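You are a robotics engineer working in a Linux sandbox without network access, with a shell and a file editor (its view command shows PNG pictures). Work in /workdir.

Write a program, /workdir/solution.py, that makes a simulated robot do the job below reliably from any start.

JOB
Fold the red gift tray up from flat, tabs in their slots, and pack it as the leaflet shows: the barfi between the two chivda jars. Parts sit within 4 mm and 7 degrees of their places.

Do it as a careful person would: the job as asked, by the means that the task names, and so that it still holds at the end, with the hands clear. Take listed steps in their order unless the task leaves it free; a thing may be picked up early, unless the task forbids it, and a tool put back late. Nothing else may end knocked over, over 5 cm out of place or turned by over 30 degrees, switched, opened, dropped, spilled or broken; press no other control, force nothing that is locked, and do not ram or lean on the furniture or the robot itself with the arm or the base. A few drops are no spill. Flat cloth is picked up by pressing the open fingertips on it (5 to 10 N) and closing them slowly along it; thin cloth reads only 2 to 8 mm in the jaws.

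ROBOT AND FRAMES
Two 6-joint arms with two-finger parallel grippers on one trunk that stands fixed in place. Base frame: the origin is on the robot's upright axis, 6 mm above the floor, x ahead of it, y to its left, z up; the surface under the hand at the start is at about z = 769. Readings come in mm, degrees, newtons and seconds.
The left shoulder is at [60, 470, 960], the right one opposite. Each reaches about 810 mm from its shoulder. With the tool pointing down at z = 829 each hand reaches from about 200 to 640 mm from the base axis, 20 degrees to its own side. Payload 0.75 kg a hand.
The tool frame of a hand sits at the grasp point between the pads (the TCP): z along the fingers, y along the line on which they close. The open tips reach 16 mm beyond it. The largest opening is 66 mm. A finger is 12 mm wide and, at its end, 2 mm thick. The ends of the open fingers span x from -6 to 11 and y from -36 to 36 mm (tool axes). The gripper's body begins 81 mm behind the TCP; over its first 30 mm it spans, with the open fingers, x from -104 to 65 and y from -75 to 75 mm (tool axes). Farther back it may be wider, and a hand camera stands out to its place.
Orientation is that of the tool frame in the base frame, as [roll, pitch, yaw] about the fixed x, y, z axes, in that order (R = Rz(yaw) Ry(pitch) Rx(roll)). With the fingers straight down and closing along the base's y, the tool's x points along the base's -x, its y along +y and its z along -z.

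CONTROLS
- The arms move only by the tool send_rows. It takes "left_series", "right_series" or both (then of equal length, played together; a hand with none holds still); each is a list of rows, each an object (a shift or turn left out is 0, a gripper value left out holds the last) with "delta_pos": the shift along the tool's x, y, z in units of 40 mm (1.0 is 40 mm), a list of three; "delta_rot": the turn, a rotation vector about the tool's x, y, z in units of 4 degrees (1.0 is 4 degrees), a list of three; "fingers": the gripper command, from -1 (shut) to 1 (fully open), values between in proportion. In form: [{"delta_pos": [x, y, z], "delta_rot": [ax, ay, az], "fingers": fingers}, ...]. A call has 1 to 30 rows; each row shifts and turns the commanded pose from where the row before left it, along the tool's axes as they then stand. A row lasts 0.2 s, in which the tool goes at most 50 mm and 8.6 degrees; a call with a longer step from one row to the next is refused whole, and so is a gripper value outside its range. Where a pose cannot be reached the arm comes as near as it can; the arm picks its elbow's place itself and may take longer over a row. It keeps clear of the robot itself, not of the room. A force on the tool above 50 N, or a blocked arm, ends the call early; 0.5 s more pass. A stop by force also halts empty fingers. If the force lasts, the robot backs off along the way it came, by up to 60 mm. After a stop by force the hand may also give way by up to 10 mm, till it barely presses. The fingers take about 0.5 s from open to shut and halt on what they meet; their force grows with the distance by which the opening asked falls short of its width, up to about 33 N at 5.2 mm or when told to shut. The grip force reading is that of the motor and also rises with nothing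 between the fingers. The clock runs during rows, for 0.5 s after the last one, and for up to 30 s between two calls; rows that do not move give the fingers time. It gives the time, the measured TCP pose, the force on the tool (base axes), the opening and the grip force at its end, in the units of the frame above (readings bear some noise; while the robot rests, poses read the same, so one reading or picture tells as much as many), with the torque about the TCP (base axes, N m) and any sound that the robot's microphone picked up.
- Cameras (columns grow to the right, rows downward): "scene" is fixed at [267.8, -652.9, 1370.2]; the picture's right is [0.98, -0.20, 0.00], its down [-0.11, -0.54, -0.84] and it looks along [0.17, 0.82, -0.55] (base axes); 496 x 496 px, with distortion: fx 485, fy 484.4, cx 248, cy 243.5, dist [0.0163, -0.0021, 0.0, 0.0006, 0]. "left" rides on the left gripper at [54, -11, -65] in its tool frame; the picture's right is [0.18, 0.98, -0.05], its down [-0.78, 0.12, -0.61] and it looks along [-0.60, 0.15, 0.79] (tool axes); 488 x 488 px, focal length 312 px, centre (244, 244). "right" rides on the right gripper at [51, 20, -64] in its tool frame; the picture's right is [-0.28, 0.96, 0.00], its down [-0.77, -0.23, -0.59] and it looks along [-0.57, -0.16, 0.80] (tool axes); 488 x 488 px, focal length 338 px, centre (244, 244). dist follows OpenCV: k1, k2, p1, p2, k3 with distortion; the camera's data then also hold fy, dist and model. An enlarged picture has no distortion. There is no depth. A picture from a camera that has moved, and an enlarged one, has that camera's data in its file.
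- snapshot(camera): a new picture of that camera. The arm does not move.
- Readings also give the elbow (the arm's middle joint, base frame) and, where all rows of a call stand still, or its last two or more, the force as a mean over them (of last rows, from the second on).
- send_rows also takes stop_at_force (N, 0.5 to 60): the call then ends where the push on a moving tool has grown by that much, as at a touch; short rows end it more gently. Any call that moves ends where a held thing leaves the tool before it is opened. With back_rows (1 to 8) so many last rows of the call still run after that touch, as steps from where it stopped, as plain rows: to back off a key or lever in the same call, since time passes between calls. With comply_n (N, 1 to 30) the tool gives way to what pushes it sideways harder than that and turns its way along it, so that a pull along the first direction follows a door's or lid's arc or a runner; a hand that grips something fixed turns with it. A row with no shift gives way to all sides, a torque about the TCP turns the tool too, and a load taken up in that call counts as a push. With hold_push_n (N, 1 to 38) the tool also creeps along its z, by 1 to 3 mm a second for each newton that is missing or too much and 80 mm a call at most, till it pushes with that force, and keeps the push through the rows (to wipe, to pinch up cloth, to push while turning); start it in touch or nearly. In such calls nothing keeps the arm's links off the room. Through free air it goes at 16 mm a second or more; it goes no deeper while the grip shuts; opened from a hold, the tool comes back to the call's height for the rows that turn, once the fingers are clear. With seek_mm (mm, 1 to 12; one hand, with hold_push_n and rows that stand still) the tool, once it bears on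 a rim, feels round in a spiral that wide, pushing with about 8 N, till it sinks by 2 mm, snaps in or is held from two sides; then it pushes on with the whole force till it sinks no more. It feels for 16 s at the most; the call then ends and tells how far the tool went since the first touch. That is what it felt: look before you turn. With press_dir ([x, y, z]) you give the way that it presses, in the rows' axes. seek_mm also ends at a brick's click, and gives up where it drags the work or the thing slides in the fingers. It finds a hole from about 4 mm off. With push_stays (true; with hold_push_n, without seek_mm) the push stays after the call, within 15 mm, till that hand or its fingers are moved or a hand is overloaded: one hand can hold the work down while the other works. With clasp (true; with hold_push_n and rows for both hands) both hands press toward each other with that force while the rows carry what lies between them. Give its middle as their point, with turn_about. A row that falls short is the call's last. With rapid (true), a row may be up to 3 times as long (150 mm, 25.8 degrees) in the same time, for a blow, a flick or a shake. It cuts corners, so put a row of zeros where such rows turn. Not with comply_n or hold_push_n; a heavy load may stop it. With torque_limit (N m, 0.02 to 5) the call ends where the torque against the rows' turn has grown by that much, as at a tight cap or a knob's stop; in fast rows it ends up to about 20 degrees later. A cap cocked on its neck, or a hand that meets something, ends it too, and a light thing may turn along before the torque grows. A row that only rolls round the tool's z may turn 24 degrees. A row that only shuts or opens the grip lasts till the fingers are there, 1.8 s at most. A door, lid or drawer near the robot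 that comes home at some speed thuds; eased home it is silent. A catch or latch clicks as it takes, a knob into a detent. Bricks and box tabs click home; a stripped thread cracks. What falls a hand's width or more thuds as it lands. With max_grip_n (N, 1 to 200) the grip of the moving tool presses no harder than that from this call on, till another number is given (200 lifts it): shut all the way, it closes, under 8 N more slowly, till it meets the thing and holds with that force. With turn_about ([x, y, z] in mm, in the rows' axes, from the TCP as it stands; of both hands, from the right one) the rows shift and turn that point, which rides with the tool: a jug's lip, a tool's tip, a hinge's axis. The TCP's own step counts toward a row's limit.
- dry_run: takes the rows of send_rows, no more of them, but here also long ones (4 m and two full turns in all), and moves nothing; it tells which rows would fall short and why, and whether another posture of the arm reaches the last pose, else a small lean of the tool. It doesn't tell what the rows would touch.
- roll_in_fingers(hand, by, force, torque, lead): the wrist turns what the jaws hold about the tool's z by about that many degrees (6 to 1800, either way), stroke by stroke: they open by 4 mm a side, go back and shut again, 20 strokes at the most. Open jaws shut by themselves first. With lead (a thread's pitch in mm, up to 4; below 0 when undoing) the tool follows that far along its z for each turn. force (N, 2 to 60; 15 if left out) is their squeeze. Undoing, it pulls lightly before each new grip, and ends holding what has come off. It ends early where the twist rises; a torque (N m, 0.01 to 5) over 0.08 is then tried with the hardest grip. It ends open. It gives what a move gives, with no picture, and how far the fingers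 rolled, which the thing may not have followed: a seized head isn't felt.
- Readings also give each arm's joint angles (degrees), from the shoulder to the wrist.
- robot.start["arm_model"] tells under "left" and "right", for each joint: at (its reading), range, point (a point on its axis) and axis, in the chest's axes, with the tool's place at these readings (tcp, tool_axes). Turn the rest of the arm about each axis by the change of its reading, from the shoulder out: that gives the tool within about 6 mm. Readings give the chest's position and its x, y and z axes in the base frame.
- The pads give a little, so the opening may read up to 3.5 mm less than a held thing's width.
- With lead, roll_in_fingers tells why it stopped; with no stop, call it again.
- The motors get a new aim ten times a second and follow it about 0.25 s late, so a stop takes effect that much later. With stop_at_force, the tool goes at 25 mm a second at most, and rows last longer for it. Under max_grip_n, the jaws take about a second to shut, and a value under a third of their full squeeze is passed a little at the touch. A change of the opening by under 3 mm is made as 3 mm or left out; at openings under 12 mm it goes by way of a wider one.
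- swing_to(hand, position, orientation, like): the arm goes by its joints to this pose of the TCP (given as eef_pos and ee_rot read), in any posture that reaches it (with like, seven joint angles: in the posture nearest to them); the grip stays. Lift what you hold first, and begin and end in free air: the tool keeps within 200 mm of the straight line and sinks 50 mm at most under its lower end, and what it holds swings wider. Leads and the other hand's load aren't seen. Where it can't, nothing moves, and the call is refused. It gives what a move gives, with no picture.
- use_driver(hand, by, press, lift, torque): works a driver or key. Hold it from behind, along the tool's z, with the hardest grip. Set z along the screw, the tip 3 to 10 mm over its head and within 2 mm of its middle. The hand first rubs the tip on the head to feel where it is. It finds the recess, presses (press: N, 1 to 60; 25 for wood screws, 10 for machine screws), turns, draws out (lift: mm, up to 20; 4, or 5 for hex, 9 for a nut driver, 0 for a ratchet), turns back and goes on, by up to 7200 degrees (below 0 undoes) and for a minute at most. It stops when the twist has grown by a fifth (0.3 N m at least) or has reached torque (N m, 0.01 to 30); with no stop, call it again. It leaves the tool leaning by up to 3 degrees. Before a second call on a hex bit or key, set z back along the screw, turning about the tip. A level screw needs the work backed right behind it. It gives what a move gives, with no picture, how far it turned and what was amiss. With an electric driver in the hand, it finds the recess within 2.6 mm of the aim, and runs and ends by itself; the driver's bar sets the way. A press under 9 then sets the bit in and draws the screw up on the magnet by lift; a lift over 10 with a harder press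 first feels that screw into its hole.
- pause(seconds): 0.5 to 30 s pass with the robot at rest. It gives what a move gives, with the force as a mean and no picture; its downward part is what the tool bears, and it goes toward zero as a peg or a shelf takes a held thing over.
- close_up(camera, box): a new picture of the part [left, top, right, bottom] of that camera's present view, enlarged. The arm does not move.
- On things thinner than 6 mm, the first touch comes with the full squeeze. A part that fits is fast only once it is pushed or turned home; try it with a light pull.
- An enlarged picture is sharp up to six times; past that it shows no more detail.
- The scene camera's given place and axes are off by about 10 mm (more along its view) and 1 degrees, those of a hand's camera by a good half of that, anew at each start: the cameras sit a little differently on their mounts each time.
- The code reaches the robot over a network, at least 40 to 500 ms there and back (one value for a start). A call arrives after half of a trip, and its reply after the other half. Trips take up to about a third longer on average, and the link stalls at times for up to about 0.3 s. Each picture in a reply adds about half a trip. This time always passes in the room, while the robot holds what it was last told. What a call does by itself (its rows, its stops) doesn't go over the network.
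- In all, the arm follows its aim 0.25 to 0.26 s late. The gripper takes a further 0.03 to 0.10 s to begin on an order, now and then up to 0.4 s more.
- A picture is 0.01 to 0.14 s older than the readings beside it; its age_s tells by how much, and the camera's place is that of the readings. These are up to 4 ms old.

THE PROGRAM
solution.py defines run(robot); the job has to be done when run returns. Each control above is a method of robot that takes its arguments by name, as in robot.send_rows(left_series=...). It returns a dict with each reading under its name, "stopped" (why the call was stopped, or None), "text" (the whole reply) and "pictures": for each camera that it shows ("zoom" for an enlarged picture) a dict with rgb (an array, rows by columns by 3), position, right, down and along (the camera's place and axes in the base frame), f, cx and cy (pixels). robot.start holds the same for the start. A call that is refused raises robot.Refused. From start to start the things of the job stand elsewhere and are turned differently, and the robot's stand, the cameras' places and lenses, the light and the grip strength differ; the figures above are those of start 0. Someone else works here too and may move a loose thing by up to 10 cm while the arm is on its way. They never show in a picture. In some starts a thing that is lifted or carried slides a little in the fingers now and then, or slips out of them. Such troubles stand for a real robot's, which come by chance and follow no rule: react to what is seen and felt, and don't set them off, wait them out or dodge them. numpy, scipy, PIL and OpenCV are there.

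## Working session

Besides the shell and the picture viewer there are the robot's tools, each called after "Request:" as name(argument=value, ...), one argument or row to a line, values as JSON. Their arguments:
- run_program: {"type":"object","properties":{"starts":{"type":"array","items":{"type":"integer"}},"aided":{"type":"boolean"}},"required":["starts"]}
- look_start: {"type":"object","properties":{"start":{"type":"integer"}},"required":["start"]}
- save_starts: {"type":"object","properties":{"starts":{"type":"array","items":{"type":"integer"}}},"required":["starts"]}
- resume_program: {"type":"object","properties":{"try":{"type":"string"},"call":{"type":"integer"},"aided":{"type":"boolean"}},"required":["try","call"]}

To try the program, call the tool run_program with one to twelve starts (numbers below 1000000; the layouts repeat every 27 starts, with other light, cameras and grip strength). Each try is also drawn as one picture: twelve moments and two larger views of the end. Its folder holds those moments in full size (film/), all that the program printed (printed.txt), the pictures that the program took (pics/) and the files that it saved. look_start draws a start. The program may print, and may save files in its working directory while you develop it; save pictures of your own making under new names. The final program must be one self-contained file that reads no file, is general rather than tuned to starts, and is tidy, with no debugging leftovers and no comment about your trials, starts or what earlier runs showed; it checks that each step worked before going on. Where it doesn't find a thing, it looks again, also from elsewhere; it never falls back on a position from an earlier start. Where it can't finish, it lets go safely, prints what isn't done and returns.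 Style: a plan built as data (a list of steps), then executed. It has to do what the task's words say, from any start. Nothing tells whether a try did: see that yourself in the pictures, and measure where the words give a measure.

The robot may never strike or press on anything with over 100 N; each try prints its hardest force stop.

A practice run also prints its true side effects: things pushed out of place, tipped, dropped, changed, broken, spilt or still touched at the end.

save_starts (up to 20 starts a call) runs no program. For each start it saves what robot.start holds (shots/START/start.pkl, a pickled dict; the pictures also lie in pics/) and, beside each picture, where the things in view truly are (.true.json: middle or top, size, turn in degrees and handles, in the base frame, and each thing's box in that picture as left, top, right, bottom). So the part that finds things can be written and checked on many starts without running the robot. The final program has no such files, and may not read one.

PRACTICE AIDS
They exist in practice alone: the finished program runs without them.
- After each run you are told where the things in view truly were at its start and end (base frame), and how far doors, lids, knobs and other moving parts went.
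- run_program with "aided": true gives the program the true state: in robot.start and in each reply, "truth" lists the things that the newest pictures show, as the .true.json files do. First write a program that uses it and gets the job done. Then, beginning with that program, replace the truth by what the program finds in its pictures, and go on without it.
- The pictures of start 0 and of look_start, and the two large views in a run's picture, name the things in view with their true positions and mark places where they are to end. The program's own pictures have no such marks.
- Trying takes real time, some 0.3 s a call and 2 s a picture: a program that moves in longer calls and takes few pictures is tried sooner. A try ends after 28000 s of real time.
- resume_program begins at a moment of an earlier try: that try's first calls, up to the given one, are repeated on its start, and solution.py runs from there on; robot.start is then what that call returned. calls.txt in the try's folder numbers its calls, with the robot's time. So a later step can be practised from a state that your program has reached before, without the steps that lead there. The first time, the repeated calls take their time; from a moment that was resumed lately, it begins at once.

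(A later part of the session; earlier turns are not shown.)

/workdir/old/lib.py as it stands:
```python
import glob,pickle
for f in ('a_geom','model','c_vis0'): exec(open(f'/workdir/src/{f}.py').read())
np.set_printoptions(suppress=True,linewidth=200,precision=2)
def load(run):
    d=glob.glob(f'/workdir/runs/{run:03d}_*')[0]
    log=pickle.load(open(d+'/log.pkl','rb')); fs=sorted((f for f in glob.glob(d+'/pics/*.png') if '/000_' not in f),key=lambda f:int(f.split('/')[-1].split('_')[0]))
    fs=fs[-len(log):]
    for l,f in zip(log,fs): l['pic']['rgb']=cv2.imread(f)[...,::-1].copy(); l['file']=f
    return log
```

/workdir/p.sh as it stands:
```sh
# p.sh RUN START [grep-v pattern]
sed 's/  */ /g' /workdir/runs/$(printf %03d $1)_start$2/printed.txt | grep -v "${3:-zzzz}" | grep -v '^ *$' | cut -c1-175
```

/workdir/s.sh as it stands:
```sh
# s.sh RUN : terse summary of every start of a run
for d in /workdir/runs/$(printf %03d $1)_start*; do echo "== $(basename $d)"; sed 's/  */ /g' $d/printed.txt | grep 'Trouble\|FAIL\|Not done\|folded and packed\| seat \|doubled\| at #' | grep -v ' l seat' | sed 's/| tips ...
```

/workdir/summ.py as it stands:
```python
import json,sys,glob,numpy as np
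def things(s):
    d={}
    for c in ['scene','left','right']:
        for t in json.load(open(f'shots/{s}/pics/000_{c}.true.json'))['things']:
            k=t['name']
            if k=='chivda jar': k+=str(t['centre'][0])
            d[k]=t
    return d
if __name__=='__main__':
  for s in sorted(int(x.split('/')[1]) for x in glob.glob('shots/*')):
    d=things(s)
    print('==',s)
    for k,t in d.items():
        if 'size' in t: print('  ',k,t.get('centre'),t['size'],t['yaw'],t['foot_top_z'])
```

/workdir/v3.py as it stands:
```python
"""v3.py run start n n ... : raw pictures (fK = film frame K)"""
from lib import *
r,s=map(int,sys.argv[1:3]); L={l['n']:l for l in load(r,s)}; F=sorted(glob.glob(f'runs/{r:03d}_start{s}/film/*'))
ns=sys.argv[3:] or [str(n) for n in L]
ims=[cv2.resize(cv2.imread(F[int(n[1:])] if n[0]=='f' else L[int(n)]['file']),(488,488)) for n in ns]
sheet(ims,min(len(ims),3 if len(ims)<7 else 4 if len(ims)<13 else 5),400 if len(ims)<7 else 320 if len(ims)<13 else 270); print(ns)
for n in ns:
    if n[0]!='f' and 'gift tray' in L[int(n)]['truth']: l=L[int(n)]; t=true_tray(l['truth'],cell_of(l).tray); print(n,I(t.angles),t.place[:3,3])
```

Request:
run_program(
  starts=[27,28,29,30,31,33],
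  aided=true,
)

```text
start 27: the program ran to its end; ended at 544 s after 284 calls; force stops 0; side effects: none; picture: runs/082_start27/film.png
truly, at the start (base frame, mm): gift tray middle [483.0, 211.0, 771.0], turned -60.0 degrees; barfi pack middle [573.0, -141.0, 796.0], turned 17.0 degrees; chivda jar middle [385.0, -188.0, 805.0], turned 149.0 degrees; chivda jar middle [486.0, -158.0, 805.0], turned -61.0 degrees; gift tray front wall middle [396.0, 161.0, 771.0], turned to 0.0 degrees (shut 90.0, open 0.0); gift tray left front ear middle [329.0, 280.0, 771.0], turned to 0.0 degrees (shut 90.0, open 0.0); snack board middle [477.0, -167.0, 774.0], turned -65.0 degrees; gift tray right front ear middle [465.0, 44.0, 771.0], turned to 0.0 degrees (shut 90.0, open 0.0); gift tray left outer wall middle [413.0, 332.0, 771.0], turned to 0.0 degrees (shut 90.0, open 0.0); gift tray left wall top middle [396.0, 363.0, 771.0], turned to 0.0 degrees (shut 90.0, open 0.0); gift tray left inner wall middle [379.0, 392.0, 771.0], turned to 0.0 degrees (shut 90.0, open 0.0); gift tray right outer wall middle [553.0, 90.0, 771.0], turned to 0.0 degrees (shut 90.0, open 0.0)
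truly, at the end (base frame, mm): gift tray middle [455.0, 156.0, 771.0], turned -92.0 degrees; barfi pack middle [573.0, -141.0, 796.0], turned 17.0 degrees; chivda jar middle [385.0, -188.0, 805.0], turned 149.0 degrees; chivda jar middle [486.0, -158.0, 805.0], turned -61.0 degrees; gift tray front wall middle [375.0, 159.0, 800.0], turned to 70.4 degrees (shut 90.0, open 0.0); gift tray right front ear middle [369.0, 23.0, 798.0], turned to -3.4 degrees (shut 90.0, open 0.0); gift tray left front ear middle [408.0, 272.0, 809.0], turned to 73.3 degrees (shut 90.0, open 0.0); snack board middle [477.0, -167.0, 774.0], turned -65.0 degrees; gift tray left inner wall middle [461.0, 341.0, 832.0], turned to 30.3 degrees (shut 90.0, open 0.0); gift tray left outer wall middle [459.0, 292.0, 786.0], turned to 29.0 degrees (shut 90.0, open 0.0); gift tray left wall top middle [461.0, 322.0, 803.0], turned to 1.1 degrees (shut 90.0, open 0.0); gift tray right outer wall middle [450.0, 16.0, 771.0], turned to 0.4 degrees (shut 90.0, open 0.0); press plunger middle [659.0, -298.0, 853.0], turned -23.0 degrees; gift tray left back ear middle [504.0, 268.0, 806.0], turned to 74.0 degrees (shut 90.0, open 0.0)
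truly, parts that move: gift tray front wall turns from 90 (shut) to 0 (open) degrees: 0 at the start, 0 to 142.8 on the way, 70.4 at the end; gift tray left front ear turns from 90 (shut) to 0 (open) degrees: 0 at the start, -16.8 to 126.8 on the way, 73.3 at the end; gift tray right front ear turns from 90 (shut) to 0 (open) degrees: 0 at the start, -16.8 to 0.1 on the way, -3.4 at the end; gift tray left outer wall turns from 90 (shut) to 0 (open) degrees: 0 at the start, -0.1 to 55.8 on the way, 29 at the end; gift tray left wall top turns from 90 (shut) to 0 (open) degrees: 0 at the start, -9.3 to 11.2 on the way, 1.1 at the end; gift tray left inner wall turns from 90 (shut) to 0 (open) degrees: 0 at the start, 0 to 52.1 on the way, 30.3 at the end; gift tray right outer wall turns from 90 (shut) to 0 (open) degrees: 0 at the start, -0.1 to 3.1 on the way, 0.4 at the end; gift tray left back ear turns from 90 (shut) to 0 (open) degrees: 0 at the start, -25 to 133.7 on the way, 74 at the end

start 28: the program ran to its end; ended at 560 s after 332 calls; force stops 0; side effects: none; picture: runs/082_start28/film.png
truly, at the start (base frame, mm): gift tray middle [449.0, 283.0, 783.0], turned -101.0 degrees; barfi pack middle [541.0, -59.0, 808.0], turned 122.0 degrees; chivda jar middle [371.0, -60.0, 817.0], turned 83.0 degrees; chivda jar middle [447.0, -70.0, 817.0], turned 178.0 degrees; snack board middle [446.0, -80.0, 787.0], turned -87.0 degrees; gift tray right inner wall middle [411.0, 77.0, 783.0], turned to 0.0 degrees (shut 90.0, open 0.0); gift tray right wall top middle [417.0, 111.0, 783.0], turned to 0.0 degrees (shut 90.0, open 0.0); gift tray right front ear middle [327.0, 167.0, 783.0], turned to 0.0 degrees (shut 90.0, open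 0.0); gift tray right outer wall middle [424.0, 145.0, 783.0], turned to 0.0 degrees (shut 90.0, open 0.0); gift tray front wall middle [351.0, 301.0, 783.0], turned to 0.0 degrees (shut 90.0, open 0.0); gift tray right back ear middle [522.0, 131.0, 783.0], turned to 0.0 degrees (shut 90.0, open 0.0); gift tray left front ear middle [377.0, 435.0, 783.0], turned to 0.0 degrees (shut 90.0, open 0.0); gift tray back wall middle [548.0, 264.0, 783.0], turned to 0.0 degrees (shut 90.0, open 0.0); gift tray left outer wall middle [475.0, 420.0, 783.0], turned to 0.0 degrees (shut 90.0, open 0.0)
truly, at the end (base frame, mm): gift tray middle [426.0, 287.0, 783.0], turned -98.0 degrees; barfi pack middle [541.0, -59.0, 808.0], turned 122.0 degrees; chivda jar middle [371.0, -60.0, 817.0], turned 83.0 degrees; chivda jar middle [447.0, -70.0, 817.0], turned 178.0 degrees; gift tray right front ear middle [333.0, 163.0, 813.0], turned to -7.7 degrees (shut 90.0, open 0.0); gift tray front wall middle [357.0, 296.0, 815.0], turned to 88.2 degrees (shut 90.0, open 0.0); gift tray right wall top middle [401.0, 113.0, 783.0], turned to 0.2 degrees (shut 90.0, open 0.0); gift tray right outer wall middle [406.0, 148.0, 783.0], turned to -0.0 degrees (shut 90.0, open 0.0); gift tray right inner wall middle [396.0, 79.0, 783.0], turned to -0.1 degrees (shut 90.0, open 0.0); gift tray right back ear middle [479.0, 142.0, 813.0], turned to -4.2 degrees (shut 90.0, open 0.0); gift tray left front ear middle [402.0, 396.0, 814.0], turned to 89.6 degrees (shut 90.0, open 0.0); gift tray left wall top middle [441.0, 391.0, 846.0], turned to 93.7 degrees (shut 90.0, open 0.0); snack board middle [446.0, -80.0, 787.0], turned -87.0 degrees; gift tray left inner wall middle [440.0, 387.0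, 814.0], turned to 85.6 degrees (shut 90.0, open 0.0); gift tray back wall middle [496.0, 277.0, 815.0], turned to 87.4 degrees (shut 90.0, open 0.0); gift tray left outer wall middle [441.0, 394.0, 815.0], turned to 89.6 degrees (shut 90.0, open 0.0)
truly, parts that move: gift tray right inner wall turns from 90 (shut) to 0 (open) degrees: 0 at the start, -0.1 to 0 on the way, -0.1 at the end; gift tray right wall top turns from 90 (shut) to 0 (open) degrees: 0 at the start, -0.1 to 0.2 on the way, 0.2 at the end; gift tray right front ear turns from 90 (shut) to 0 (open) degrees: 0 at the start, -21.4 to 2.4 on the way, -7.7 at the end; gift tray right outer wall turns from 90 (shut) to 0 (open) degrees: 0 at the start, -0.1 to 2.6 on the way, -0 at the end; gift tray front wall turns from 90 (shut) to 0 (open) degrees: 0 at the start, 0 to 144.8 on the way, 88.2 at the end; gift tray right back ear turns from 90 (shut) to 0 (open) degrees: 0 at the start, -17 to 4.2 on the way, -4.2 at the end; gift tray left front ear turns from 90 (shut) to 0 (open) degrees: 0 at the start, -21.4 to 133.6 on the way, 89.6 at the end; gift tray back wall turns from 90 (shut) to 0 (open) degrees: 0 at the start, 0 to 143 on the way, 87.4 at the end

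start 29: the program ran to its end; ended at 672 s after 409 calls; force stops 0; side effects: none; picture: runs/082_start29/film.png
truly, at the start (base frame, mm): gift tray middle [487.0, 83.0, 810.0], turned -110.0 degrees; barfi pack middle [656.0, -256.0, 835.0], turned 7.0 degrees; chivda jar middle [461.0, -238.0, 844.0], turned -94.0 degrees; chivda jar middle [546.0, -239.0, 844.0], turned -97.0 degrees; gift tray right front ear middle [348.0, -12.0, 810.0], turned to 0.0 degrees (shut 90.0, open 0.0); gift tray front wall middle [392.0, 117.0, 810.0], turned to 0.0 degrees (shut 90.0, open 0.0); gift tray right outer wall middle [440.0, -49.0, 810.0], turned to 0.0 degrees (shut 90.0, open 0.0); gift tray right wall top middle [428.0, -82.0, 810.0], turned to 0.0 degrees (shut 90.0, open 0.0); gift tray right inner wall middle [417.0, -114.0, 810.0], turned to 0.0 degrees (shut 90.0, open 0.0); gift tray left front ear middle [439.0, 244.0, 810.0], turned to 0.0 degrees (shut 90.0, open 0.0); gift tray right back ear middle [535.0, -79.0, 810.0], turned to 0.0 degrees (shut 90.0, open 0.0); gift tray back wall middle [582.0, 49.0, 810.0], turned to 0.0 degrees (shut 90.0, open 0.0); gift tray left outer wall middle [534.0, 215.0, 810.0], turned to 0.0 degrees (shut 90.0, open 0.0); gift tray left wall top middle [546.0, 248.0, 810.0], turned to 0.0 degrees (shut 90.0, open 0.0); gift tray left back ear middle [626.0, 178.0, 810.0], turned to 0.0 degrees (shut 90.0, open 0.0); gift tray left inner wall middle [557.0, 280.0, 810.0], turned to 0.0 degrees (shut 90.0, open 0.0)
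truly, at the end (base frame, mm): gift tray middle [385.0, 268.0, 810.0], turned -103.0 degrees; barfi pack middle [656.0, -256.0, 835.0], turned 7.0 degrees; chivda jar middle [461.0, -238.0, 844.0], turned -94.0 degrees; chivda jar middle [546.0, -239.0, 844.0], turned -97.0 degrees; gift tray left wall top middle [410.0, 370.0, 872.0], turned to 93.8 degrees (shut 90.0, open 0.0); gift tray left front ear middle [371.0, 379.0, 841.0], turned to 89.6 degrees (shut 90.0, open 0.0); gift tray front wall middle [317.0, 284.0, 841.0], turned to 87.0 degrees (shut 90.0, open 0.0); gift tray left outer wall middle [410.0, 373.0, 841.0], turned to 89.6 degrees (shut 90.0, open 0.0); gift tray left inner wall middle [409.0, 366.0, 841.0], turned to 85.6 degrees (shut 90.0, open 0.0); gift tray left back ear middle [448.0, 361.0, 841.0], turned to 89.6 degrees (shut 90.0, open 0.0); gift tray back wall middle [454.0, 251.0, 841.0], turned to 87.1 degrees (shut 90.0, open 0.0); gift tray right front ear middle [283.0, 152.0, 840.0], turned to -4.5 degrees (shut 90.0, open 0.0); gift tray right outer wall middle [353.0, 132.0, 810.0], turned to -0.0 degrees (shut 90.0, open 0.0); gift tray right back ear middle [425.0, 119.0, 840.0], turned to -4.5 degrees (shut 90.0, open 0.0); gift tray right wall top middle [345.0, 98.0, 810.0], turned to 0.2 degrees (shut 90.0, open 0.0); gift tray right inner wall middle [337.0, 64.0, 810.0], turned to -0.0 degrees (shut 90.0, open 0.0)
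truly, parts that move: gift tray right front ear turns from 90 (shut) to 0 (open) degrees: 0 at the start, -19.1 to 1.5 on the way, -4.5 at the end; gift tray front wall turns from 90 (shut) to 0 (open) degrees: 0 at the start, 0 to 143.6 on the way, 87 at the end; gift tray right outer wall turns from 90 (shut) to 0 (open) degrees: 0 at the start, 0 to 1.6 on the way, -0 at the end; gift tray right wall top turns from 90 (shut) to 0 (open) degrees: 0 at the start, -0.1 to 0.2 on the way, 0.2 at the end; gift tray right inner wall turns from 90 (shut) to 0 (open) degrees: 0 at the start, -0.1 to 0 on the way, -0 at the end; gift tray left front ear turns from 90 (shut) to 0 (open) degrees: 0 at the start, -19.1 to 133.5 on the way, 89.6 at the end; gift tray right back ear turns from 90 (shut) to 0 (open) degrees: 0 at the start, -16.7 to 10.3 on the way, -4.5 at the end; gift tray back wall turns from 90 (shut) to 0 (open) degrees: 0 at the start, 0 to 144.1 on the way, 87.1 at the end

start 30: the program ran to its end; ended at 632 s after 371 calls; force stops 0; side effects: none; picture: runs/082_start30/film.png
truly, at the start (base frame, mm): gift tray middle [374.0, 204.0, 729.0], turned -81.0 degrees; barfi pack middle [502.0, -153.0, 754.0], turned -178.0 degrees; chivda jar middle [320.0, -139.0, 764.0], turned 36.0 degrees; chivda jar middle [393.0, -166.0, 764.0], turned -110.0 degrees; snack board middle [395.0, -150.0, 733.0], turned -95.0 degrees; gift tray right inner wall middle [408.0, -3.0, 729.0], turned to 0.0 degrees (shut 90.0, open 0.0); gift tray back wall middle [474.0, 220.0, 729.0], turned to 0.0 degrees (shut 90.0, open 0.0); gift tray front wall middle [275.0, 187.0, 729.0], turned to 0.0 degrees (shut 90.0, open 0.0); gift tray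 right outer wall middle [397.0, 66.0, 729.0], turned to 0.0 degrees (shut 90.0, open 0.0); gift tray right wall top middle [403.0, 31.0, 729.0], turned to 0.0 degrees (shut 90.0, open 0.0); gift tray right back ear middle [494.0, 86.0, 729.0], turned to 0.0 degrees (shut 90.0, open 0.0); gift tray right front ear middle [299.0, 53.0, 729.0], turned to 0.0 degrees (shut 90.0, open 0.0); gift tray left outer wall middle [351.0, 342.0, 729.0], turned to 0.0 degrees (shut 90.0, open 0.0); gift tray left back ear middle [450.0, 354.0, 729.0], turned to 0.0 degrees (shut 90.0, open 0.0); gift tray left front ear middle [254.0, 322.0, 729.0], turned to 0.0 degrees (shut 90.0, open 0.0); gift tray left wall top middle [346.0, 376.0, 729.0], turned to 0.0 degrees (shut 90.0, open 0.0)
truly, at the end (base frame, mm): gift tray middle [397.0, 202.0, 729.0], turned -95.0 degrees; barfi pack middle [502.0, -153.0, 754.0], turned -178.0 degrees; chivda jar middle [320.0, -139.0, 764.0], turned 36.0 degrees; chivda jar middle [393.0, -166.0, 764.0], turned -110.0 degrees; gift tray left wall top middle [406.0, 307.0, 792.0], turned to 93.7 degrees (shut 90.0, open 0.0); gift tray left front ear middle [367.0, 310.0, 761.0], turned to 89.6 degrees (shut 90.0, open 0.0); gift tray left outer wall middle [407.0, 310.0, 761.0], turned to 89.6 degrees (shut 90.0, open 0.0); gift tray left inner wall middle [406.0, 303.0, 761.0], turned to 85.7 degrees (shut 90.0, open 0.0); gift tray left back ear middle [446.0, 303.0, 761.0], turned to 89.6 degrees (shut 90.0, open 0.0); gift tray front wall middle [327.0, 208.0, 761.0], turned to 87.3 degrees (shut 90.0, open 0.0); gift tray back wall middle [467.0, 195.0, 761.0], turned to 87.3 degrees (shut 90.0, open 0.0); gift tray right front ear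 middle [311.0, 73.0, 759.0], turned to -8.1 degrees (shut 90.0, open 0.0); gift tray leaflet middle [658.0, 283.0, 851.0], turned -95.0 degrees
truly, parts that move: gift tray right inner wall turns from 90 (shut) to 0 (open) degrees: 0 at the start, 0 to 1.6 on the way, 0.6 at the end; gift tray back wall turns from 90 (shut) to 0 (open) degrees: 0 at the start, 0 to 143 on the way, 87.3 at the end; gift tray front wall turns from 90 (shut) to 0 (open) degrees: 0 at the start, 0 to 146.3 on the way, 87.3 at the end; gift tray right outer wall turns from 90 (shut) to 0 (open) degrees: 0 at the start, 0 to 3.1 on the way, -0 at the end; gift tray right wall top turns from 90 (shut) to 0 (open) degrees: 0 at the start, 0 to 1.6 on the way, 0.5 at the end; gift tray right back ear turns from 90 (shut) to 0 (open) degrees: 0 at the start, -14.2 to 0 on the way, -2.8 at the end; gift tray right front ear turns from 90 (shut) to 0 (open) degrees: 0 at the start, -26 to 1.1 on the way, -8.1 at the end; gift tray left outer wall turns from 90 (shut) to 0 (open) degrees: 0 at the start, -1.5 to 92.6 on the way, 89.6 at the end

start 31: the program ran to its end; ended at 589 s after 344 calls; force stops 0; side effects: none; picture: runs/082_start31/film.png
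truly, at the start (base frame, mm): gift tray middle [508.0, 225.0, 785.0], turned -105.0 degrees; barfi pack middle [573.0, -138.0, 810.0], turned -155.0 degrees; chivda jar middle [395.0, -116.0, 820.0], turned -92.0 degrees; chivda jar middle [475.0, -145.0, 820.0], turned 41.0 degrees; gift tray right front ear middle [377.0, 119.0, 785.0], turned to 0.0 degrees (shut 90.0, open 0.0); gift tray front wall middle [411.0, 251.0, 785.0], turned to 0.0 degrees (shut 90.0, open 0.0); gift tray right outer wall middle [471.0, 90.0, 785.0], turned to 0.0 degrees (shut 90.0, open 0.0); gift tray right wall top middle [462.0, 56.0, 785.0], turned to 0.0 degrees (shut 90.0, open 0.0); snack board middle [481.0, -121.0, 789.0], turned -94.0 degrees; gift tray right inner wall middle [453.0, 23.0, 785.0], turned to 0.0 degrees (shut 90.0, open 0.0); gift tray left front ear middle [448.0, 382.0, 785.0], turned to 0.0 degrees (shut 90.0, open 0.0); gift tray right back ear middle [568.0, 67.0, 785.0], turned to 0.0 degrees (shut 90.0, open 0.0); gift tray back wall middle [605.0, 198.0, 785.0], turned to 0.0 degrees (shut 90.0, open 0.0); gift tray left outer wall middle [545.0, 360.0, 785.0], turned to 0.0 degrees (shut 90.0, open 0.0); gift tray left wall top middle [554.0, 393.0, 785.0], turned to 0.0 degrees (shut 90.0, open 0.0); tumbler middle [623.0, -327.0, 829.0], turned 8.0 degrees
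truly, at the end (base frame, mm): gift tray middle [416.0, 284.0, 785.0], turned -105.0 degrees; barfi pack middle [573.0, -138.0, 810.0], turned -155.0 degrees; chivda jar middle [395.0, -116.0, 820.0], turned -92.0 degrees; chivda jar middle [475.0, -145.0, 820.0], turned 41.0 degrees; gift tray right front ear middle [310.0, 171.0, 815.0], turned to -6.2 degrees (shut 90.0, open 0.0); gift tray front wall middle [347.0, 302.0, 816.0], turned to 87.2 degrees (shut 90.0, open 0.0); gift tray right wall top middle [372.0, 115.0, 785.0], turned to 0.3 degrees (shut 90.0, open 0.0); gift tray right inner wall middle [363.0, 81.0, 785.0], turned to -0.0 degrees (shut 90.0, open 0.0); gift tray right outer wall middle [381.0, 148.0, 785.0], turned to -0.0 degrees (shut 90.0, open 0.0); gift tray right back ear middle [450.0, 134.0, 815.0], turned to -0.2 degrees (shut 90.0, open 0.0); tumbler middle [623.0, -327.0, 829.0], turned 8.0 degrees; snack board middle [481.0, -121.0, 789.0], turned -94.0 degrees; gift tray left front ear middle [404.0, 395.0, 817.0], turned to 89.6 degrees (shut 90.0, open 0.0); gift tray left wall top middle [442.0, 386.0, 848.0], turned to 93.6 degrees (shut 90.0, open 0.0); gift tray back wall middle [484.0, 266.0, 816.0], turned to 87.3 degrees (shut 90.0, open 0.0); gift tray left inner wall middle [441.0, 382.0, 816.0], turned to 85.8 degrees (shut 90.0, open 0.0)
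truly, parts that move: gift tray right front ear turns from 90 (shut) to 0 (open) degrees: 0 at the start, -21 to 1.5 on the way, -6.2 at the end; gift tray front wall turns from 90 (shut) to 0 (open) degrees: 0 at the start, 0 to 144.5 on the way, 87.2 at the end; gift tray right outer wall turns from 90 (shut) to 0 (open) degrees: 0 at the start, 0 to 1.6 on the way, -0 at the end; gift tray right wall top turns from 90 (shut) to 0 (open) degrees: 0 at the start, -0.1 to 0.3 on the way, 0.3 at the end; gift tray right inner wall turns from 90 (shut) to 0 (open) degrees: 0 at the start, 0 to 0 on the way, -0 at the end; gift tray left front ear turns from 90 (shut) to 0 (open) degrees: 0 at the start, -21 to 133.1 on the way, 89.6 at the end; gift tray right back ear turns from 90 (shut) to 0 (open) degrees: 0 at the start, -9.6 to 10.2 on the way, -0.2 at the end; gift tray back wall turns from 90 (shut) to 0 (open) degrees: 0 at the start, 0 to 141.5 on the way, 87.3 at the end

start 33: the program ran to its end; ended at 1260 s after 696 calls; force stops 1, the hardest at 56 N; side effects: none; picture: runs/082_start33/film.png
truly, at the start (base frame, mm): gift tray middle [396.0, 333.0, 751.0], turned -86.0 degrees; barfi pack middle [534.0, 7.0, 775.0], turned -173.0 degrees; chivda jar middle [381.0, -123.0, 785.0], turned 45.0 degrees; chivda jar middle [447.0, -74.0, 785.0], turned -130.0 degrees; snack board middle [471.0, -65.0, 754.0], turned -57.0 degrees; gift tray right inner wall middle [409.0, 124.0, 751.0], turned to 0.0 degrees (shut 90.0, open 0.0); gift tray right front ear middle [305.0, 190.0, 751.0], turned to 0.0 degrees (shut 90.0, open 0.0); gift tray front wall middle [295.0, 326.0, 751.0], turned to 0.0 degrees (shut 90.0,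 open 0.0); gift tray right outer wall middle [405.0, 193.0, 751.0], turned to 0.0 degrees (shut 90.0, open 0.0); gift tray right wall top middle [407.0, 158.0, 751.0], turned to 0.0 degrees (shut 90.0, open 0.0); gift tray right back ear middle [504.0, 203.0, 751.0], turned to 0.0 degrees (shut 90.0, open 0.0); gift tray back wall middle [496.0, 339.0, 751.0], turned to 0.0 degrees (shut 90.0, open 0.0); gift tray left front ear middle [288.0, 462.0, 751.0], turned to 0.0 degrees (shut 90.0, open 0.0); gift tray left outer wall middle [386.0, 472.0, 751.0], turned to 0.0 degrees (shut 90.0, open 0.0); gift tray left wall top middle [384.0, 507.0, 751.0], turned to 0.0 degrees (shut 90.0, open 0.0); press plunger middle [615.0, -235.0, 833.0], turned 137.0 degrees
truly, at the end (base frame, mm): gift tray middle [323.0, 144.0, 751.0], turned 83.0 degrees; barfi pack middle [534.0, 7.0, 775.0], turned -173.0 degrees; chivda jar middle [381.0, -123.0, 785.0], turned 45.0 degrees; chivda jar middle [447.0, -74.0, 785.0], turned -130.0 degrees; gift tray back wall middle [255.0, 153.0, 783.0], turned to 90.3 degrees (shut 90.0, open 0.0); gift tray left wall top middle [310.0, 40.0, 814.0], turned to 93.6 degrees (shut 90.0, open 0.0); gift tray right inner wall middle [339.0, 270.0, 826.0], turned to 79.0 degrees (shut 90.0, open 0.0); gift tray right back ear middle [299.0, 254.0, 781.0], turned to 87.6 degrees (shut 90.0, open 0.0); gift tray left inner wall middle [310.0, 44.0, 783.0], turned to 85.8 degrees (shut 90.0, open 0.0); gift tray left outer wall middle [309.0, 37.0, 783.0], turned to 89.6 degrees (shut 90.0, open 0.0); gift tray right wall top middle [342.0, 293.0, 803.0], turned to 10.1 degrees (shut 90.0, open 0.0); gift tray right outer wall middle [339.0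, 272.0, 776.0], turned to 51.2 degrees (shut 90.0, open 0.0); gift tray left front ear middle [347.0, 35.0, 781.0], turned to 89.6 degrees (shut 90.0, open 0.0); gift tray right front ear middle [373.0, 245.0, 781.0], turned to 87.9 degrees (shut 90.0, open 0.0); gift tray front wall middle [391.0, 136.0, 783.0], turned to 90.7 degrees (shut 90.0, open 0.0)
truly, parts that move: gift tray right inner wall turns from 90 (shut) to 0 (open) degrees: 0 at the start, 0 to 139.3 on the way, 79 at the end; gift tray right front ear turns from 90 (shut) to 0 (open) degrees: 0 at the start, -27.6 to 133.5 on the way, 87.9 at the end; gift tray front wall turns from 90 (shut) to 0 (open) degrees: 0 at the start, 0 to 146.7 on the way, 90.7 at the end; gift tray right outer wall turns from 90 (shut) to 0 (open) degrees: 0 at the start, -0.1 to 90.5 on the way, 51.2 at the end; gift tray right wall top turns from 90 (shut) to 0 (open) degrees: 0 at the start, -1.1 to 59.4 on the way, 10.1 at the end; gift tray right back ear turns from 90 (shut) to 0 (open) degrees: 0 at the start, -16.3 to 133 on the way, 87.6 at the end; gift tray back wall turns from 90 (shut) to 0 (open) degrees: 0 at the start, 0 to 142.9 on the way, 90.3 at the end; gift tray left front ear turns from 90 (shut) to 0 (open) degrees: 0 at the start, -27.6 to 139 on the way, 89.6 at the end
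```

```bash
cd /workdir && sh s.sh 82
```

```text
== 082_start27
T: close one end, tabs in their slots: the end did not double over.
 at #206 [('roll_end', 1236), ('double_over', 1197)]
T: close one end, tabs in their slots: the tray is not as expected.
 at #217 [('find_tray', 1802), ('survey', 915), ('look', 1885), ('look', 899)]
T: close one end, tabs in their slots: the tray is not as expected.
 at #222 [('find_tray', 1802), ('survey', 915), ('look', 1885), ('look', 899)]
T: close one end, tabs in their slots: the tray is not as expected.
 at #227 [('find_tray', 1802), ('survey', 915), ('look', 1885), ('look', 899)]
T: close one end, tabs in their slots: the tray is not as expected.
 at #232 [('find_tray', 1802), ('survey', 915), ('look', 1885), ('look', 899)]
T: close one end, tabs in their slots: the tray is not as expected.
 at #237 [('find_tray', 1802), ('survey', 915), ('look', 1885), ('look', 899)]
T: close one end, tabs in their slots: the tray is not as expected.
 at #242 [('find_tray', 1802), ('survey', 915), ('look', 1885), ('look', 899)]
T: close one end, tabs in their slots: the tray is not as expected.
 at #247 [('find_tray', 1802), ('survey', 915), ('look', 1885), ('look', 899)]
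T: close one end, tabs in their slots: the tray is not as expected.
 at #252 [('find_tray', 1802), ('survey', 915), ('look', 1885), ('look', 899)]
T: close one end, tabs in their slots: the tray is not as expected.
 at #257 [('find_tray', 1802), ('survey', 915), ('look', 1885), ('look', 899)]
T: close one end, tabs in their slots: the tray is not as expected.
 at #262 [('find_tray', 1802), ('survey', 915), ('look', 1885), ('look', 899)]
T: close one end, tabs in their slots: the tray is not as expected.
 at #267 [('find_tray', 1802), ('survey', 915), ('look', 1885), ('look', 899)]
T: close one end, tabs in their slots: the tray is not as expected.
 at #272 [('find_tray', 1802), ('survey', 915), ('look', 1885), ('look', 899)]
T: close one end, tabs in their slots: the tray has been moved.
 at #280 [('hold_down', 1079), ('glance', 923)]
Not done: close one end, tabs in their slots; turn to the other end; close the other end, tabs in their slots; bring the tray within reach; put the barfi in the middle; p
== 082_start28
#208 doubled | 90 57 122  F 1 3 0 w 9.2 16.0 tray -1 1 0
#220 seat 14 47 | 90 82 98  F -12 -9 30 w 66.0 6.2 tray 1 -3 0
#230 seat 6 47 | 90 95 85  F -5 -1 34 w 66.0 7.1 tray 2 -3 0
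T: close the other end, tabs in their slots: there is no place for the tray within reach.
 at #236 [('slide', 1328), ('route', 1297)]
T: close the other end, tabs in their slots: there is no place for the tray within reach.
 at #241 [('slide', 1328), ('route', 1297)]
T: close the other end, tabs in their slots: there is no place for the tray within reach.
 at #246 [('slide', 1328), ('route', 1297)]
T: close the other end, tabs in their slots: there is no place for the tray within reach.
 at #251 [('slide', 1328), ('route', 1297)]
T: close the other end, tabs in their slots: there is no place for the tray within reach.
 at #256 [('slide', 1328), ('route', 1297)]
T: close the other end, tabs in their slots: there is no place for the tray within reach.
 at #261 [('slide', 1328), ('route', 1297)]
T: close the other end, tabs in their slots: there is no place for the tray within reach.
 at #266 [('slide', 1328), ('route', 1297)]
T: close the other end, tabs in their slots: there is no place for the tray within reach.
 at #271 [('slide', 1328), ('route', 1297)]
T: close the other end, tabs in their slots: there is no place for the tray within reach.
 at #276 [('slide', 1328), ('route', 1297)]
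T: close the other end, tabs in their slots: there is no place for the tray within reach.
 at #281 [('slide', 1328), ('route', 1297)]
T: close the other end, tabs in their slots: there is no place for the tray within reach.
 at #286 [('slide', 1328), ('route', 1297)]
T: close the other end, tabs in their slots: there is no place for the tray within reach.
 at #291 [('slide', 1328), ('route', 1297)]
T: close the other end, tabs in their slots: there is no place for the tray within reach.
 at #296 [('slide', 1328), ('route', 1297)]
T: close the other end, tabs in their slots: there is no place for the tray within reach.
 at #301 [('slide', 1328), ('route', 1297)]
T: close the other end, tabs in their slots: there is no place for the tray within reach.
 at #306 [('slide', 1328), ('route', 1297)]
T: close the other end, tabs in their slots: there is no place for the tray within reach.
 at #311 [('slide', 1328), ('route', 1297)]
T: close the other end, tabs in their slots: there is no place for the tray within reach.
 at #316 [('slide', 1328), ('route', 1297)]
T: close the other end, tabs in their slots: there is no place for the tray within reach.
 at #321 [('slide', 1328), ('route', 1297)]
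T: close the other end, tabs in their slots: there is no place for the tray within reach.
 at #326 [('slide', 1328), ('route', 1297)]
T: close the other end, tabs in their slots: there is no place for the tray within reach.
 at #331 [('slide', 1328), ('route', 1297)]
Not done: close the other end, tabs in their slots; bring the tray within reach; put the barfi in the middle; put a jar on one side; put a jar on the other side; have all
== 082_start29
#245 doubled | 90 58 122  F 3 -5 -1 w 8.6 23.6 tray -1 2 0
#257 seat 14 47 | 90 81 98  F -9 -8 29 w 65.9 8.7 tray -2 0 0
#267 seat 18 47 | 90 92 88  F -17 -6 32 w 65.9 8.2 tray -2 0 0
#277 seat 18 47 | 90 95 86  F -15 -4 30 w 65.9 9.0 tray -2 0 0
#287 seat 22 47 | 90 95 86  F -23 -9 32 w 65.9 8.1 tray -1 1 0
#297 seat 22 47 | 90 95 86  F -22 -7 30 w 65.9 8.0 tray 0 2 0
#307 seat 22 47 | 90 95 86  F -22 -4 30 w 65.9 8.1 tray 1 3 0
T: close the other end, tabs in their slots: there is no place for the tray within reach.
 at #313 [('slide', 1328), ('route', 1297)]
T: close the other end, tabs in their slots: there is no place for the tray within reach.
 at #318 [('slide', 1328), ('route', 1297)]
T: close the other end, tabs in their slots: there is no place for the tray within reach.
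 at #323 [('slide', 1328), ('route', 1297)]
T: close the other end, tabs in their slots: there is no place for the tray within reach.
 at #328 [('slide', 1328), ('route', 1297)]
T: close the other end, tabs in their slots: there is no place for the tray within reach.
 at #333 [('slide', 1328), ('route', 1297)]
T: close the other end, tabs in their slots: there is no place for the tray within reach.
 at #338 [('slide', 1328), ('route', 1297)]
T: close the other end, tabs in their slots: there is no place for the tray within reach.
 at #343 [('slide', 1328), ('route', 1297)]
T: close the other end, tabs in their slots: there is no place for the tray within reach.
 at #348 [('slide', 1328), ('route', 1297)]
T: close the other end, tabs in their slots: there is no place for the tray within reach.
 at #353 [('slide', 1328), ('route', 1297)]
T: close the other end, tabs in their slots: there is no place for the tray within reach.
 at #358 [('slide', 1328), ('route', 1297)]
T: close the other end, tabs in their slots: there is no place for the tray within reach.
 at #363 [('slide', 1328), ('route', 1297)]
T: close the other end, tabs in their slots: there is no place for the tray within reach.
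 at #368 [('slide', 1328), ('route', 1297)]
T: close the other end, tabs in their slots: there is no place for the tray within reach.
 at #373 [('slide', 1328), ('route', 1297)]
T: close the other end, tabs in their slots: there is no place for the tray within reach.
 at #378 [('slide', 1328), ('route', 1297)]
T: close the other end, tabs in their slots: there is no place for the tray within reach.
 at #383 [('slide', 1328), ('route', 1297)]
T: close the other end, tabs in their slots: there is no place for the tray within reach.
 at #388 [('slide', 1328), ('route', 1297)]
T: close the other end, tabs in their slots: there is no place for the tray within reach.
 at #393 [('slide', 1328), ('route', 1297)]
T: close the other end, tabs in their slots: there is no place for the tray within reach.
 at #398 [('slide', 1328), ('route', 1297)]
T: close the other end, tabs in their slots: there is no place for the tray within reach.
 at #403 [('slide', 1328), ('route', 1297)]
T: close the other end, tabs in their slots: there is no place for the tray within reach.
 at #408 [('slide', 1328), ('route', 1297)]
Not done: close the other end, tabs in their slots; bring the tray within reach; put the barfi in the middle; put a jar on one side; put a jar on the other side; have all
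== 082_start30
#247 doubled | 90 57 122  F 2 7 7 w 8.4 32.8 tray -1 0 0
#259 seat 14 47 | 89 93 87  F -9 -3 34 w 66.0 9.6 tray 0 -1 0
#269 seat 6 47 | 90 95 85  F -7 -1 39 w 66.0 9.7 tray 0 -1 0
T: close the other end, tabs in their slots: there is no place for the tray within reach.
 at #275 [('slide', 1328), ('route', 1297)]
T: close the other end, tabs in their slots: there is no place for the tray within reach.
 at #280 [('slide', 1328), ('route', 1297)]
T: close the other end, tabs in their slots: there is no place for the tray within reach.
 at #285 [('slide', 1328), ('route', 1297)]
T: close the other end, tabs in their slots: there is no place for the tray within reach.
 at #290 [('slide', 1328), ('route', 1297)]
T: close the other end, tabs in their slots: there is no place for the tray within reach.
 at #295 [('slide', 1328), ('route', 1297)]
T: close the other end, tabs in their slots: there is no place for the tray within reach.
 at #300 [('slide', 1328), ('route', 1297)]
T: close the other end, tabs in their slots: there is no place for the tray within reach.
 at #305 [('slide', 1328), ('route', 1297)]
T: close the other end, tabs in their slots: there is no place for the tray within reach.
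 at #310 [('slide', 1328), ('route', 1297)]
T: close the other end, tabs in their slots: there is no place for the tray within reach.
 at #315 [('slide', 1328), ('route', 1297)]
T: close the other end, tabs in their slots: there is no place for the tray within reach.
 at #320 [('slide', 1328), ('route', 1297)]
T: close the other end, tabs in their slots: there is no place for the tray within reach.
 at #325 [('slide', 1328), ('route', 1297)]
T: close the other end, tabs in their slots: there is no place for the tray within reach.
 at #330 [('slide', 1328), ('route', 1297)]
T: close the other end, tabs in their slots: there is no place for the tray within reach.
 at #335 [('slide', 1328), ('route', 1297)]
T: close the other end, tabs in their slots: there is no place for the tray within reach.
 at #340 [('slide', 1328), ('route', 1297)]
T: close the other end, tabs in their slots: there is no place for the tray within reach.
 at #345 [('slide', 1328), ('route', 1297)]
T: close the other end, tabs in their slots: there is no place for the tray within reach.
 at #350 [('slide', 1328), ('route', 1297)]
T: close the other end, tabs in their slots: there is no place for the tray within reach.
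 at #355 [('slide', 1328), ('route', 1297)]
T: close the other end, tabs in their slots: there is no place for the tray within reach.
 at #360 [('slide', 1328), ('route', 1297)]
T: close the other end, tabs in their slots: there is no place for the tray within reach.
 at #365 [('slide', 1328), ('route', 1297)]
T: close the other end, tabs in their slots: there is no place for the tray within reach.
 at #370 [('slide', 1328), ('route', 1297)]
Not done: close the other end, tabs in their slots; bring the tray within reach; put the barfi in the middle; put a jar on one side; put a jar on the other side; have all
== 082_start31
#220 doubled | 90 57 122  F 1 -4 0 w 9.5 30.4 tray 0 0 0
#232 seat 14 47 | 90 92 88  F -10 -4 30 w 65.9 9.5 tray -1 -1 0
#242 seat 6 47 | 90 95 85  F -7 -3 38 w 65.9 10.0 tray 0 -1 0
T: close the other end, tabs in their slots: there is no place for the tray within reach.
 at #248 [('slide', 1328), ('route', 1297)]
T: close the other end, tabs in their slots: there is no place for the tray within reach.
 at #253 [('slide', 1328), ('route', 1297)]
T: close the other end, tabs in their slots: there is no place for the tray within reach.
 at #258 [('slide', 1328), ('route', 1297)]
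T: close the other end, tabs in their slots: there is no place for the tray within reach.
 at #263 [('slide', 1328), ('route', 1297)]
T: close the other end, tabs in their slots: there is no place for the tray within reach.
 at #268 [('slide', 1328), ('route', 1297)]
T: close the other end, tabs in their slots: there is no place for the tray within reach.
 at #273 [('slide', 1328), ('route', 1297)]
T: close the other end, tabs in their slots: there is no place for the tray within reach.
 at #278 [('slide', 1328), ('route', 1297)]
T: close the other end, tabs in their slots: there is no place for the tray within reach.
 at #283 [('slide', 1328), ('route', 1297)]
T: close the other end, tabs in their slots: there is no place for the tray within reach.
 at #288 [('slide', 1328), ('route', 1297)]
T: close the other end, tabs in their slots: there is no place for the tray within reach.
 at #293 [('slide', 1328), ('route', 1297)]
T: close the other end, tabs in their slots: there is no place for the tray within reach.
 at #298 [('slide', 1328), ('route', 1297)]
T: close the other end, tabs in their slots: there is no place for the tray within reach.
 at #303 [('slide', 1328), ('route', 1297)]
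T: close the other end, tabs in their slots: there is no place for the tray within reach.
 at #308 [('slide', 1328), ('route', 1297)]
T: close the other end, tabs in their slots: there is no place for the tray within reach.
 at #313 [('slide', 1328), ('route', 1297)]
T: close the other end, tabs in their slots: there is no place for the tray within reach.
 at #318 [('slide', 1328), ('route', 1297)]
T: close the other end, tabs in their slots: there is no place for the tray within reach.
 at #323 [('slide', 1328), ('route', 1297)]
T: close the other end, tabs in their slots: there is no place for the tray within reach.
 at #328 [('slide', 1328), ('route', 1297)]
T: close the other end, tabs in their slots: there is no place for the tray within reach.
 at #333 [('slide', 1328), ('route', 1297)]
T: close the other end, tabs in their slots: there is no place for the tray within reach.
 at #338 [('slide', 1328), ('route', 1297)]
T: close the other end, tabs in their slots: there is no place for the tray within reach.
 at #343 [('slide', 1328), ('route', 1297)]
Not done: close the other end, tabs in their slots; bring the tray within reach; put the barfi in the middle; put a jar on one side; put a jar on the other side; have all
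== 082_start33
#203 doubled | 90 58 122  F 2 -7 0 w 8.6 28.9 tray -2 1 0
#215 seat 14 47 | 90 95 85  F -9 -5 23 w 66.0 9.7 tray -1 -1 0
#225 seat 6 47 | 90 95 85  F -4 -1 33 w 66.0 10.3 tray -1 0 0
#302 doubled | 90 58 122  F 2 5 4 w 8.6 33.0 tray -3 1 0
#314 seat 14 47 | 90 59 120  F -10 -4 12 w 64.2 0.8 tray 18 32 0
#324 seat 18 47 | 90 59 121  F -15 -2 9 w 62.9 0.0 tray 31 55 0
#334 seat 18 47 | 90 58 122  F -22 -3 6 w 63.8 0.2 tray 40 59 0
#344 seat 22 47 | 90 58 121  F -24 1 7 w 64.0 0.1 tray 48 62 0
#354 seat 22 47 | 90 58 122  F -27 0 8 w 62.0 0.3 tray 52 62 1
#364 seat 22 47 | 90 58 121  F -25 -1 6 w 62.0 0.1 tray 53 63 2
T: close the other end, tabs in their slots: the tray is not as expected.
 at #370 [('roll_end', 1242), ('survey', 915), ('look', 1885), ('look', 899)]
T: close the other end, tabs in their slots: the end did not double over.
 at #428 [('roll_end', 1236), ('double_over', 1197)]
T: close the other end, tabs in their slots: the left hand was stopped: stopped in row 8 (left hand): the held thing left the tool; the commanded pose is now the measured
 at #470 [('roll_end', 1236), ('double_over', 1193), ('go', 344)]
T: close the other end, tabs in their slots: the end did not double over.
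 at #527 [('roll_end', 1236), ('double_over', 1197)]
T: close the other end, tabs in their slots: the end did not double over.
 at #581 [('roll_end', 1236), ('double_over', 1197)]
T: close the other end, tabs in their slots: the end did not double over.
 at #635 [('roll_end', 1236), ('double_over', 1197)]
T: close the other end, tabs in their slots: the end did not double over.
 at #689 [('roll_end', 1236), ('double_over', 1197)]
Not done: close the other end, tabs in their slots; bring the tray within reach; put the barfi in the middle; put a jar on one side; put a jar on the other side; have all
```

```bash
cd /workdir && cat > s.py <<'EOF'
import sys,glob,re
for d in sorted(glob.glob('/workdir/runs/%03d_start*'%int(sys.argv[1])),key=lambda d:int(d.split('start')[1])):
    L=[re.sub(' +',' ',l).strip() for l in open(d+'/printed.txt')]; out={}; seen=''; seats=[]
    for i,l in enumerate(L):
        if l.startswith('Trouble'):
            k=re.sub(r'Trouble while trying to |, tabs in their slots|stopped in row \d+ ','',l)[:110]; out.setdefault(k,[]).append(L[i+1].split()[1] if L[i+1].startswith('at #') else '')
        elif l.startswith(('FAIL','Not done','The tray is f')): out[l[:250 if l[0]=='F' else 50]]=[]
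        elif ' seen ' in l: seen=l.split('||')[0]
        elif re.match(r'#\d+ seat',l): seats.append(l.split('|')[1].split()[1])
        elif re.match(r'#\d+ doubled',l): seats.append('/')
    print('==',d.split('_')[-1],'seats',' '.join(seats),seen)
    for k,v in out.items(): print('  ',k,'x%d %s'%(len(v),' '.join(v[:3])) if v else '')
EOF
rm s.sh; sh p.sh 82 27 'Trouble\| at #' | sed -n '/hold the tray/,/#222/p' | cut -c1-150 | head -24; cat lib.py | head -40
```

```text
> hold the tray down
 glance 0.99 0.01 0.1 0.0
> fold an ear in
#188 t356 look at 445 188 92 | 75 84 74 -8 -5 -9 -2 0 21 -1 0 2 | ex 98 2 87 3 || err -1.3 -0.6 0.0 -0.2 | 74 83 74 -8 -3 -8 0 0 22 0 0 0
> fold an ear in
#198 t377 look at 445 189 92 | 75 82 76 78 -4 -9 -1 0 21 -1 0 2 | ex 98 1 96 5 || err -0.4 -0.2 0.0 -0.1 | 74 82 74 74 -3 -8 0 0 22 0 0 0
> close one end, tabs in their slots
#204 curled | 44 2 35 | tips 83.4 -15.6 58.9 / 132.6 -14.2 26.6 F 12 2 10 w 58.9 3.0 tray -9 -9 0
 #207 l let_go tips 114.7 -14.8 43.7 / 135.4 -14.2 30.0 err 1.9 0.6 -0.4 F 0 -1 -5 w 24.8 0.2
 #209 r let_go tips -131.6 -37.7 7.7 / -131.5 28.1 7.2 err -3.0 -2.7 1.0 F 7 -8 -4 w 65.9 0.2
#217 t415 look at 452 176 88 | 75 82 82 82 -4 -9 50 35 75 -1 0 2 | ex 58 16 57 16 59 15 58 16 33 27 || err 23.0 -2.5 0.0 -0.1 | 70 79 73 74 -3 -8 29 1
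#222 t425 look at 452 176 88 | 75 82 82 82 -4 -9 50 35 75 -1 0 2 | ex 55 14 55 14 54 13 55 14 34 27 || err 23.0 -2.6 0.0 -0.1 | 70 79 73 74 -3 -8 29 1
> hold the tray down
 glance 0.53 0.16 0.6 0.0
 #281 r let_go tips -120.8 -35.4 22.7 / -120.8 30.3 22.3 err 1.1 -0.4 0.8 F 1 -1 1 w 65.7 0.1
Not done: close one end, tabs in their slots; turn to the other end; close the other end, tabs in their slots; bring the tray within reach; put the ba
import glob,pickle,time,os,sys
for f in sorted(glob.glob('/workdir/src/[a-z]_*.py')): exec(compile(open(f).read(),f,'exec'))
np.set_printoptions(suppress=True,linewidth=200,precision=2)
from summ import things
class Fake:
    def __init__(s,n): s.start=pickle.load(open(f'/workdir/shots/{n}/start.pkl','rb'))
def overlay(v,solids=(),k=1):
    im=cv2.resize(v.rgb[...,::-1].copy(),None,fx=k,fy=k,interpolation=cv2.INTER_CUBIC); fr=cv2.resize(v.free,None,fx=k,fy=k)
    im[fr==0]=im[fr==0]*0.7+(70,0,0)
    if len(solids):
        for o in v.outlines(solids): cv2.polylines(im,[np.int32(((o+.5)*k-.5)*16)],True,(0,255,255),1,cv2.LINE_AA,4)
        for p,e in zip(v.border,v.misses(solids)): cv2.circle(im,tuple(np.int32((p+.5)*k)),1,(0,255,0) if abs(e)<2 else (255,0,255),-1)
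    return im
def sheet(ims,cols,size=400,name='/workdir/pics/m1.png'):
    ims=[cv2.resize(i,(size,size*i.shape[0]//i.shape[1]),interpolation=cv2.INTER_AREA) for i in ims]; ims+=[ims[0]*0]*(-len(ims)%cols)
    cv2.imwrite(name,np.vstack([np.hstack(ims[i:i+cols]) for i in range(0,len(ims),cols)]))
class Obj: pass
def load(run,start=None):
    d=glob.glob(f'/workdir/runs/{run:03d}_start{"*" if start is None else start}')[0]
    log=pickle.load(open(d+'/log.pkl','rb')); fs=sorted((f for f in glob.glob(d+'/pics/*.png') if '/000_' not in f),key=lambda f:int(f.split('/')[-1].split('_')[0]))
    for l,f in zip(log,fs[-len(log):]): l['file']=f
    return log
def cell_of(l,st=None):
    d=pickle.loads((st or l)['state']); c=Cell.__new__(Cell); c.link=Obj(); c.link.last=l['last']
    for h in SIDE:
        a=Arm.__new__(Arm); a.__dict__.update(d.pop(h)); ch=Chain.__new__(Chain); ch.__dict__.update(a.chain); a.chain=ch; a.link=c.link; setattr(c,h,a)
    c.__dict__.update(d); c.tray=c.tray and Tray(*c.tray); c.items=[(Jar if k=='jar' else Barfi)(p) for k,p in d.get('items',[])]
    f=os.path.dirname(l['file'])+'/../map.pkl'
    if os.path.exists(f): c.map=TableMap.__new__(TableMap); c.map.__dict__.update(pickle.load(open(f,'rb')))
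    return c
def view_of(l,c=None):
    c=c or cell_of(l); c.link.last=l['last']; p=dict(l['pic'],rgb=cv2.imread(l['file'])[...,::-1].copy())
    if l['cam']=='scene': return View(p,c.scene_fix@camera_pose(p),c.balls())
    c.link.call=lambda *a,**k:{'pictures':{l['cam']:p}}
    return c.hand_view(getattr(c,l['cam']))
NAMES=['front wall','back wall','left front ear','left back ear','right front ear','right back ear']+[a+b for a in('left ','right ') for b in('outer wall','wall top','inner wall')]
def true_tray(truth,like):
    t=truth['gift tray']; T=Tray(level(*t['centre'][:2],t['centre'][2]-1.5,t['yaw']+180),[truth.get(n,{}).get('now',0) for n in NAMES])
    return T if T.place[:3,0]@like.place[:3,0]>0 else T.reversed()
def I(a): return ' '.join('%d'%round(x) for x in a)
```

```bash
cd /workdir && sh p.sh 82 27 'Trouble\| at #\|glance' | sed -n '1,/hold the tray/p' | cut -c1-150 | tail -24; python3 v3.py 82 27 198 204 216 217 279 280
```

```text
#51 t77 look at 477 209 120 | 0 2 -1 -1 1 1 -1 0 1 0 0 0 | ex 99 1 99 1 || err 0.5 -0.2 0.0 0.4 | 0 2 0 0 0 0 0 0 0 0 0 0
> raise one long wall half way
#62 t98 look at 479 208 122 | 0 21 -1 -3 1 1 -1 0 1 0 0 0 | ex 99 1 99 1 || err 0.3 0.2 0.0 0.3 | 0 21 1 0 0 0 0 0 0 0 0 0
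> raise one long wall half way
#73 t121 look at 479 208 122 | 0 39 -1 -3 1 0 -1 0 1 0 0 0 | ex 99 1 99 1 || err 0.4 0.6 0.0 0.2 | 0 40 1 0 0 0 0 0 0 0 0 0
> raise one long wall half way
#84 t145 look at 478 207 122 | 0 60 0 -1 1 -1 -1 0 2 0 0 0 | ex 99 1 99 1 || err 0.1 0.2 0.0 0.3 | 0 60 1 0 0 0 0 0 0 0 0 0
> raise the other long wall
#95 t166 look at 478 207 121 | 20 59 3 -1 0 -1 -1 0 3 0 0 0 | ex 99 1 99 1 || err -0.5 0.2 0.0 0.6 | 19 60 1 0 0 0 0 0 0 0 0 0
> raise the other long wall
#106 t188 look at 479 208 121 | 36 59 2 0 0 -1 -1 0 2 0 0 0 | ex 99 1 99 1 || err -0.2 0.3 0.0 0.5 | 36 60 1 0 0 0 0 0 0 0 0 0
> raise the other long wall
#117 t211 look at 480 209 121 | 56 59 2 0 0 -1 -1 0 3 0 0 0 | ex 99 1 99 1 || err -0.7 0.1 0.0 0.5 | 56 59 1 0 0 0 0 0 0 0 0 0
> raise the other long wall
#129 t237 look at 483 210 121 | 76 59 -3 0 -3 -1 -1 0 3 0 0 0 | ex 99 1 99 1 || err -0.3 -0.2 0.0 0.4 | 76 59 -3 0 -3 0 0 0 0 0 0 0
> raise the first long wall fully
#141 t269 look at 480 209 121 | 71 84 -2 -9 -3 -9 -1 0 4 0 0 0 | ex 99 1 99 1 || err -0.1 0.5 0.0 0.6 | 71 84 -3 -8 -3 -8 0 0 0 0 0 0
> bring the tray within reach
#151 t288 look at 447 190 91 | 76 84 -3 -8 -4 -9 -1 0 3 0 0 1 | ex 99 2 || err -0.6 0.6 0.0 0.2 | 76 83 -3 -8 -3 -8 0 0 0 0 0 0
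> crease the inner wall
#162 t307 look at 447 189 91 | 76 83 -3 -8 -5 -9 0 0 5 -1 0 2 | ex 99 2 99 2 || err -1.1 -0.3 0.0 0.4 | 76 83 -3 -8 -3 -8 0 0 12 0 0 0
> crease the inner wall
#173 t327 look at 446 189 91 | 76 83 -3 -8 -5 -9 -1 0 21 -1 0 2 | ex 99 2 99 2 || err -1.4 -0.2 0.0 -0.3 | 76 83 -3 -8 -3 -8 0 0 22 0 0 0
> hold the tray downTraceback (most recent call last):
  File "/workdir/v3.py", line 5, in <module>
    ims=[cv2.resize(cv2.imread(F[int(n[1:])] if n[0]=='f' else L[int(n)]['file']),(488,488)) for n in ns]
                                                               ~^^^^^^^^
KeyError: 216
```

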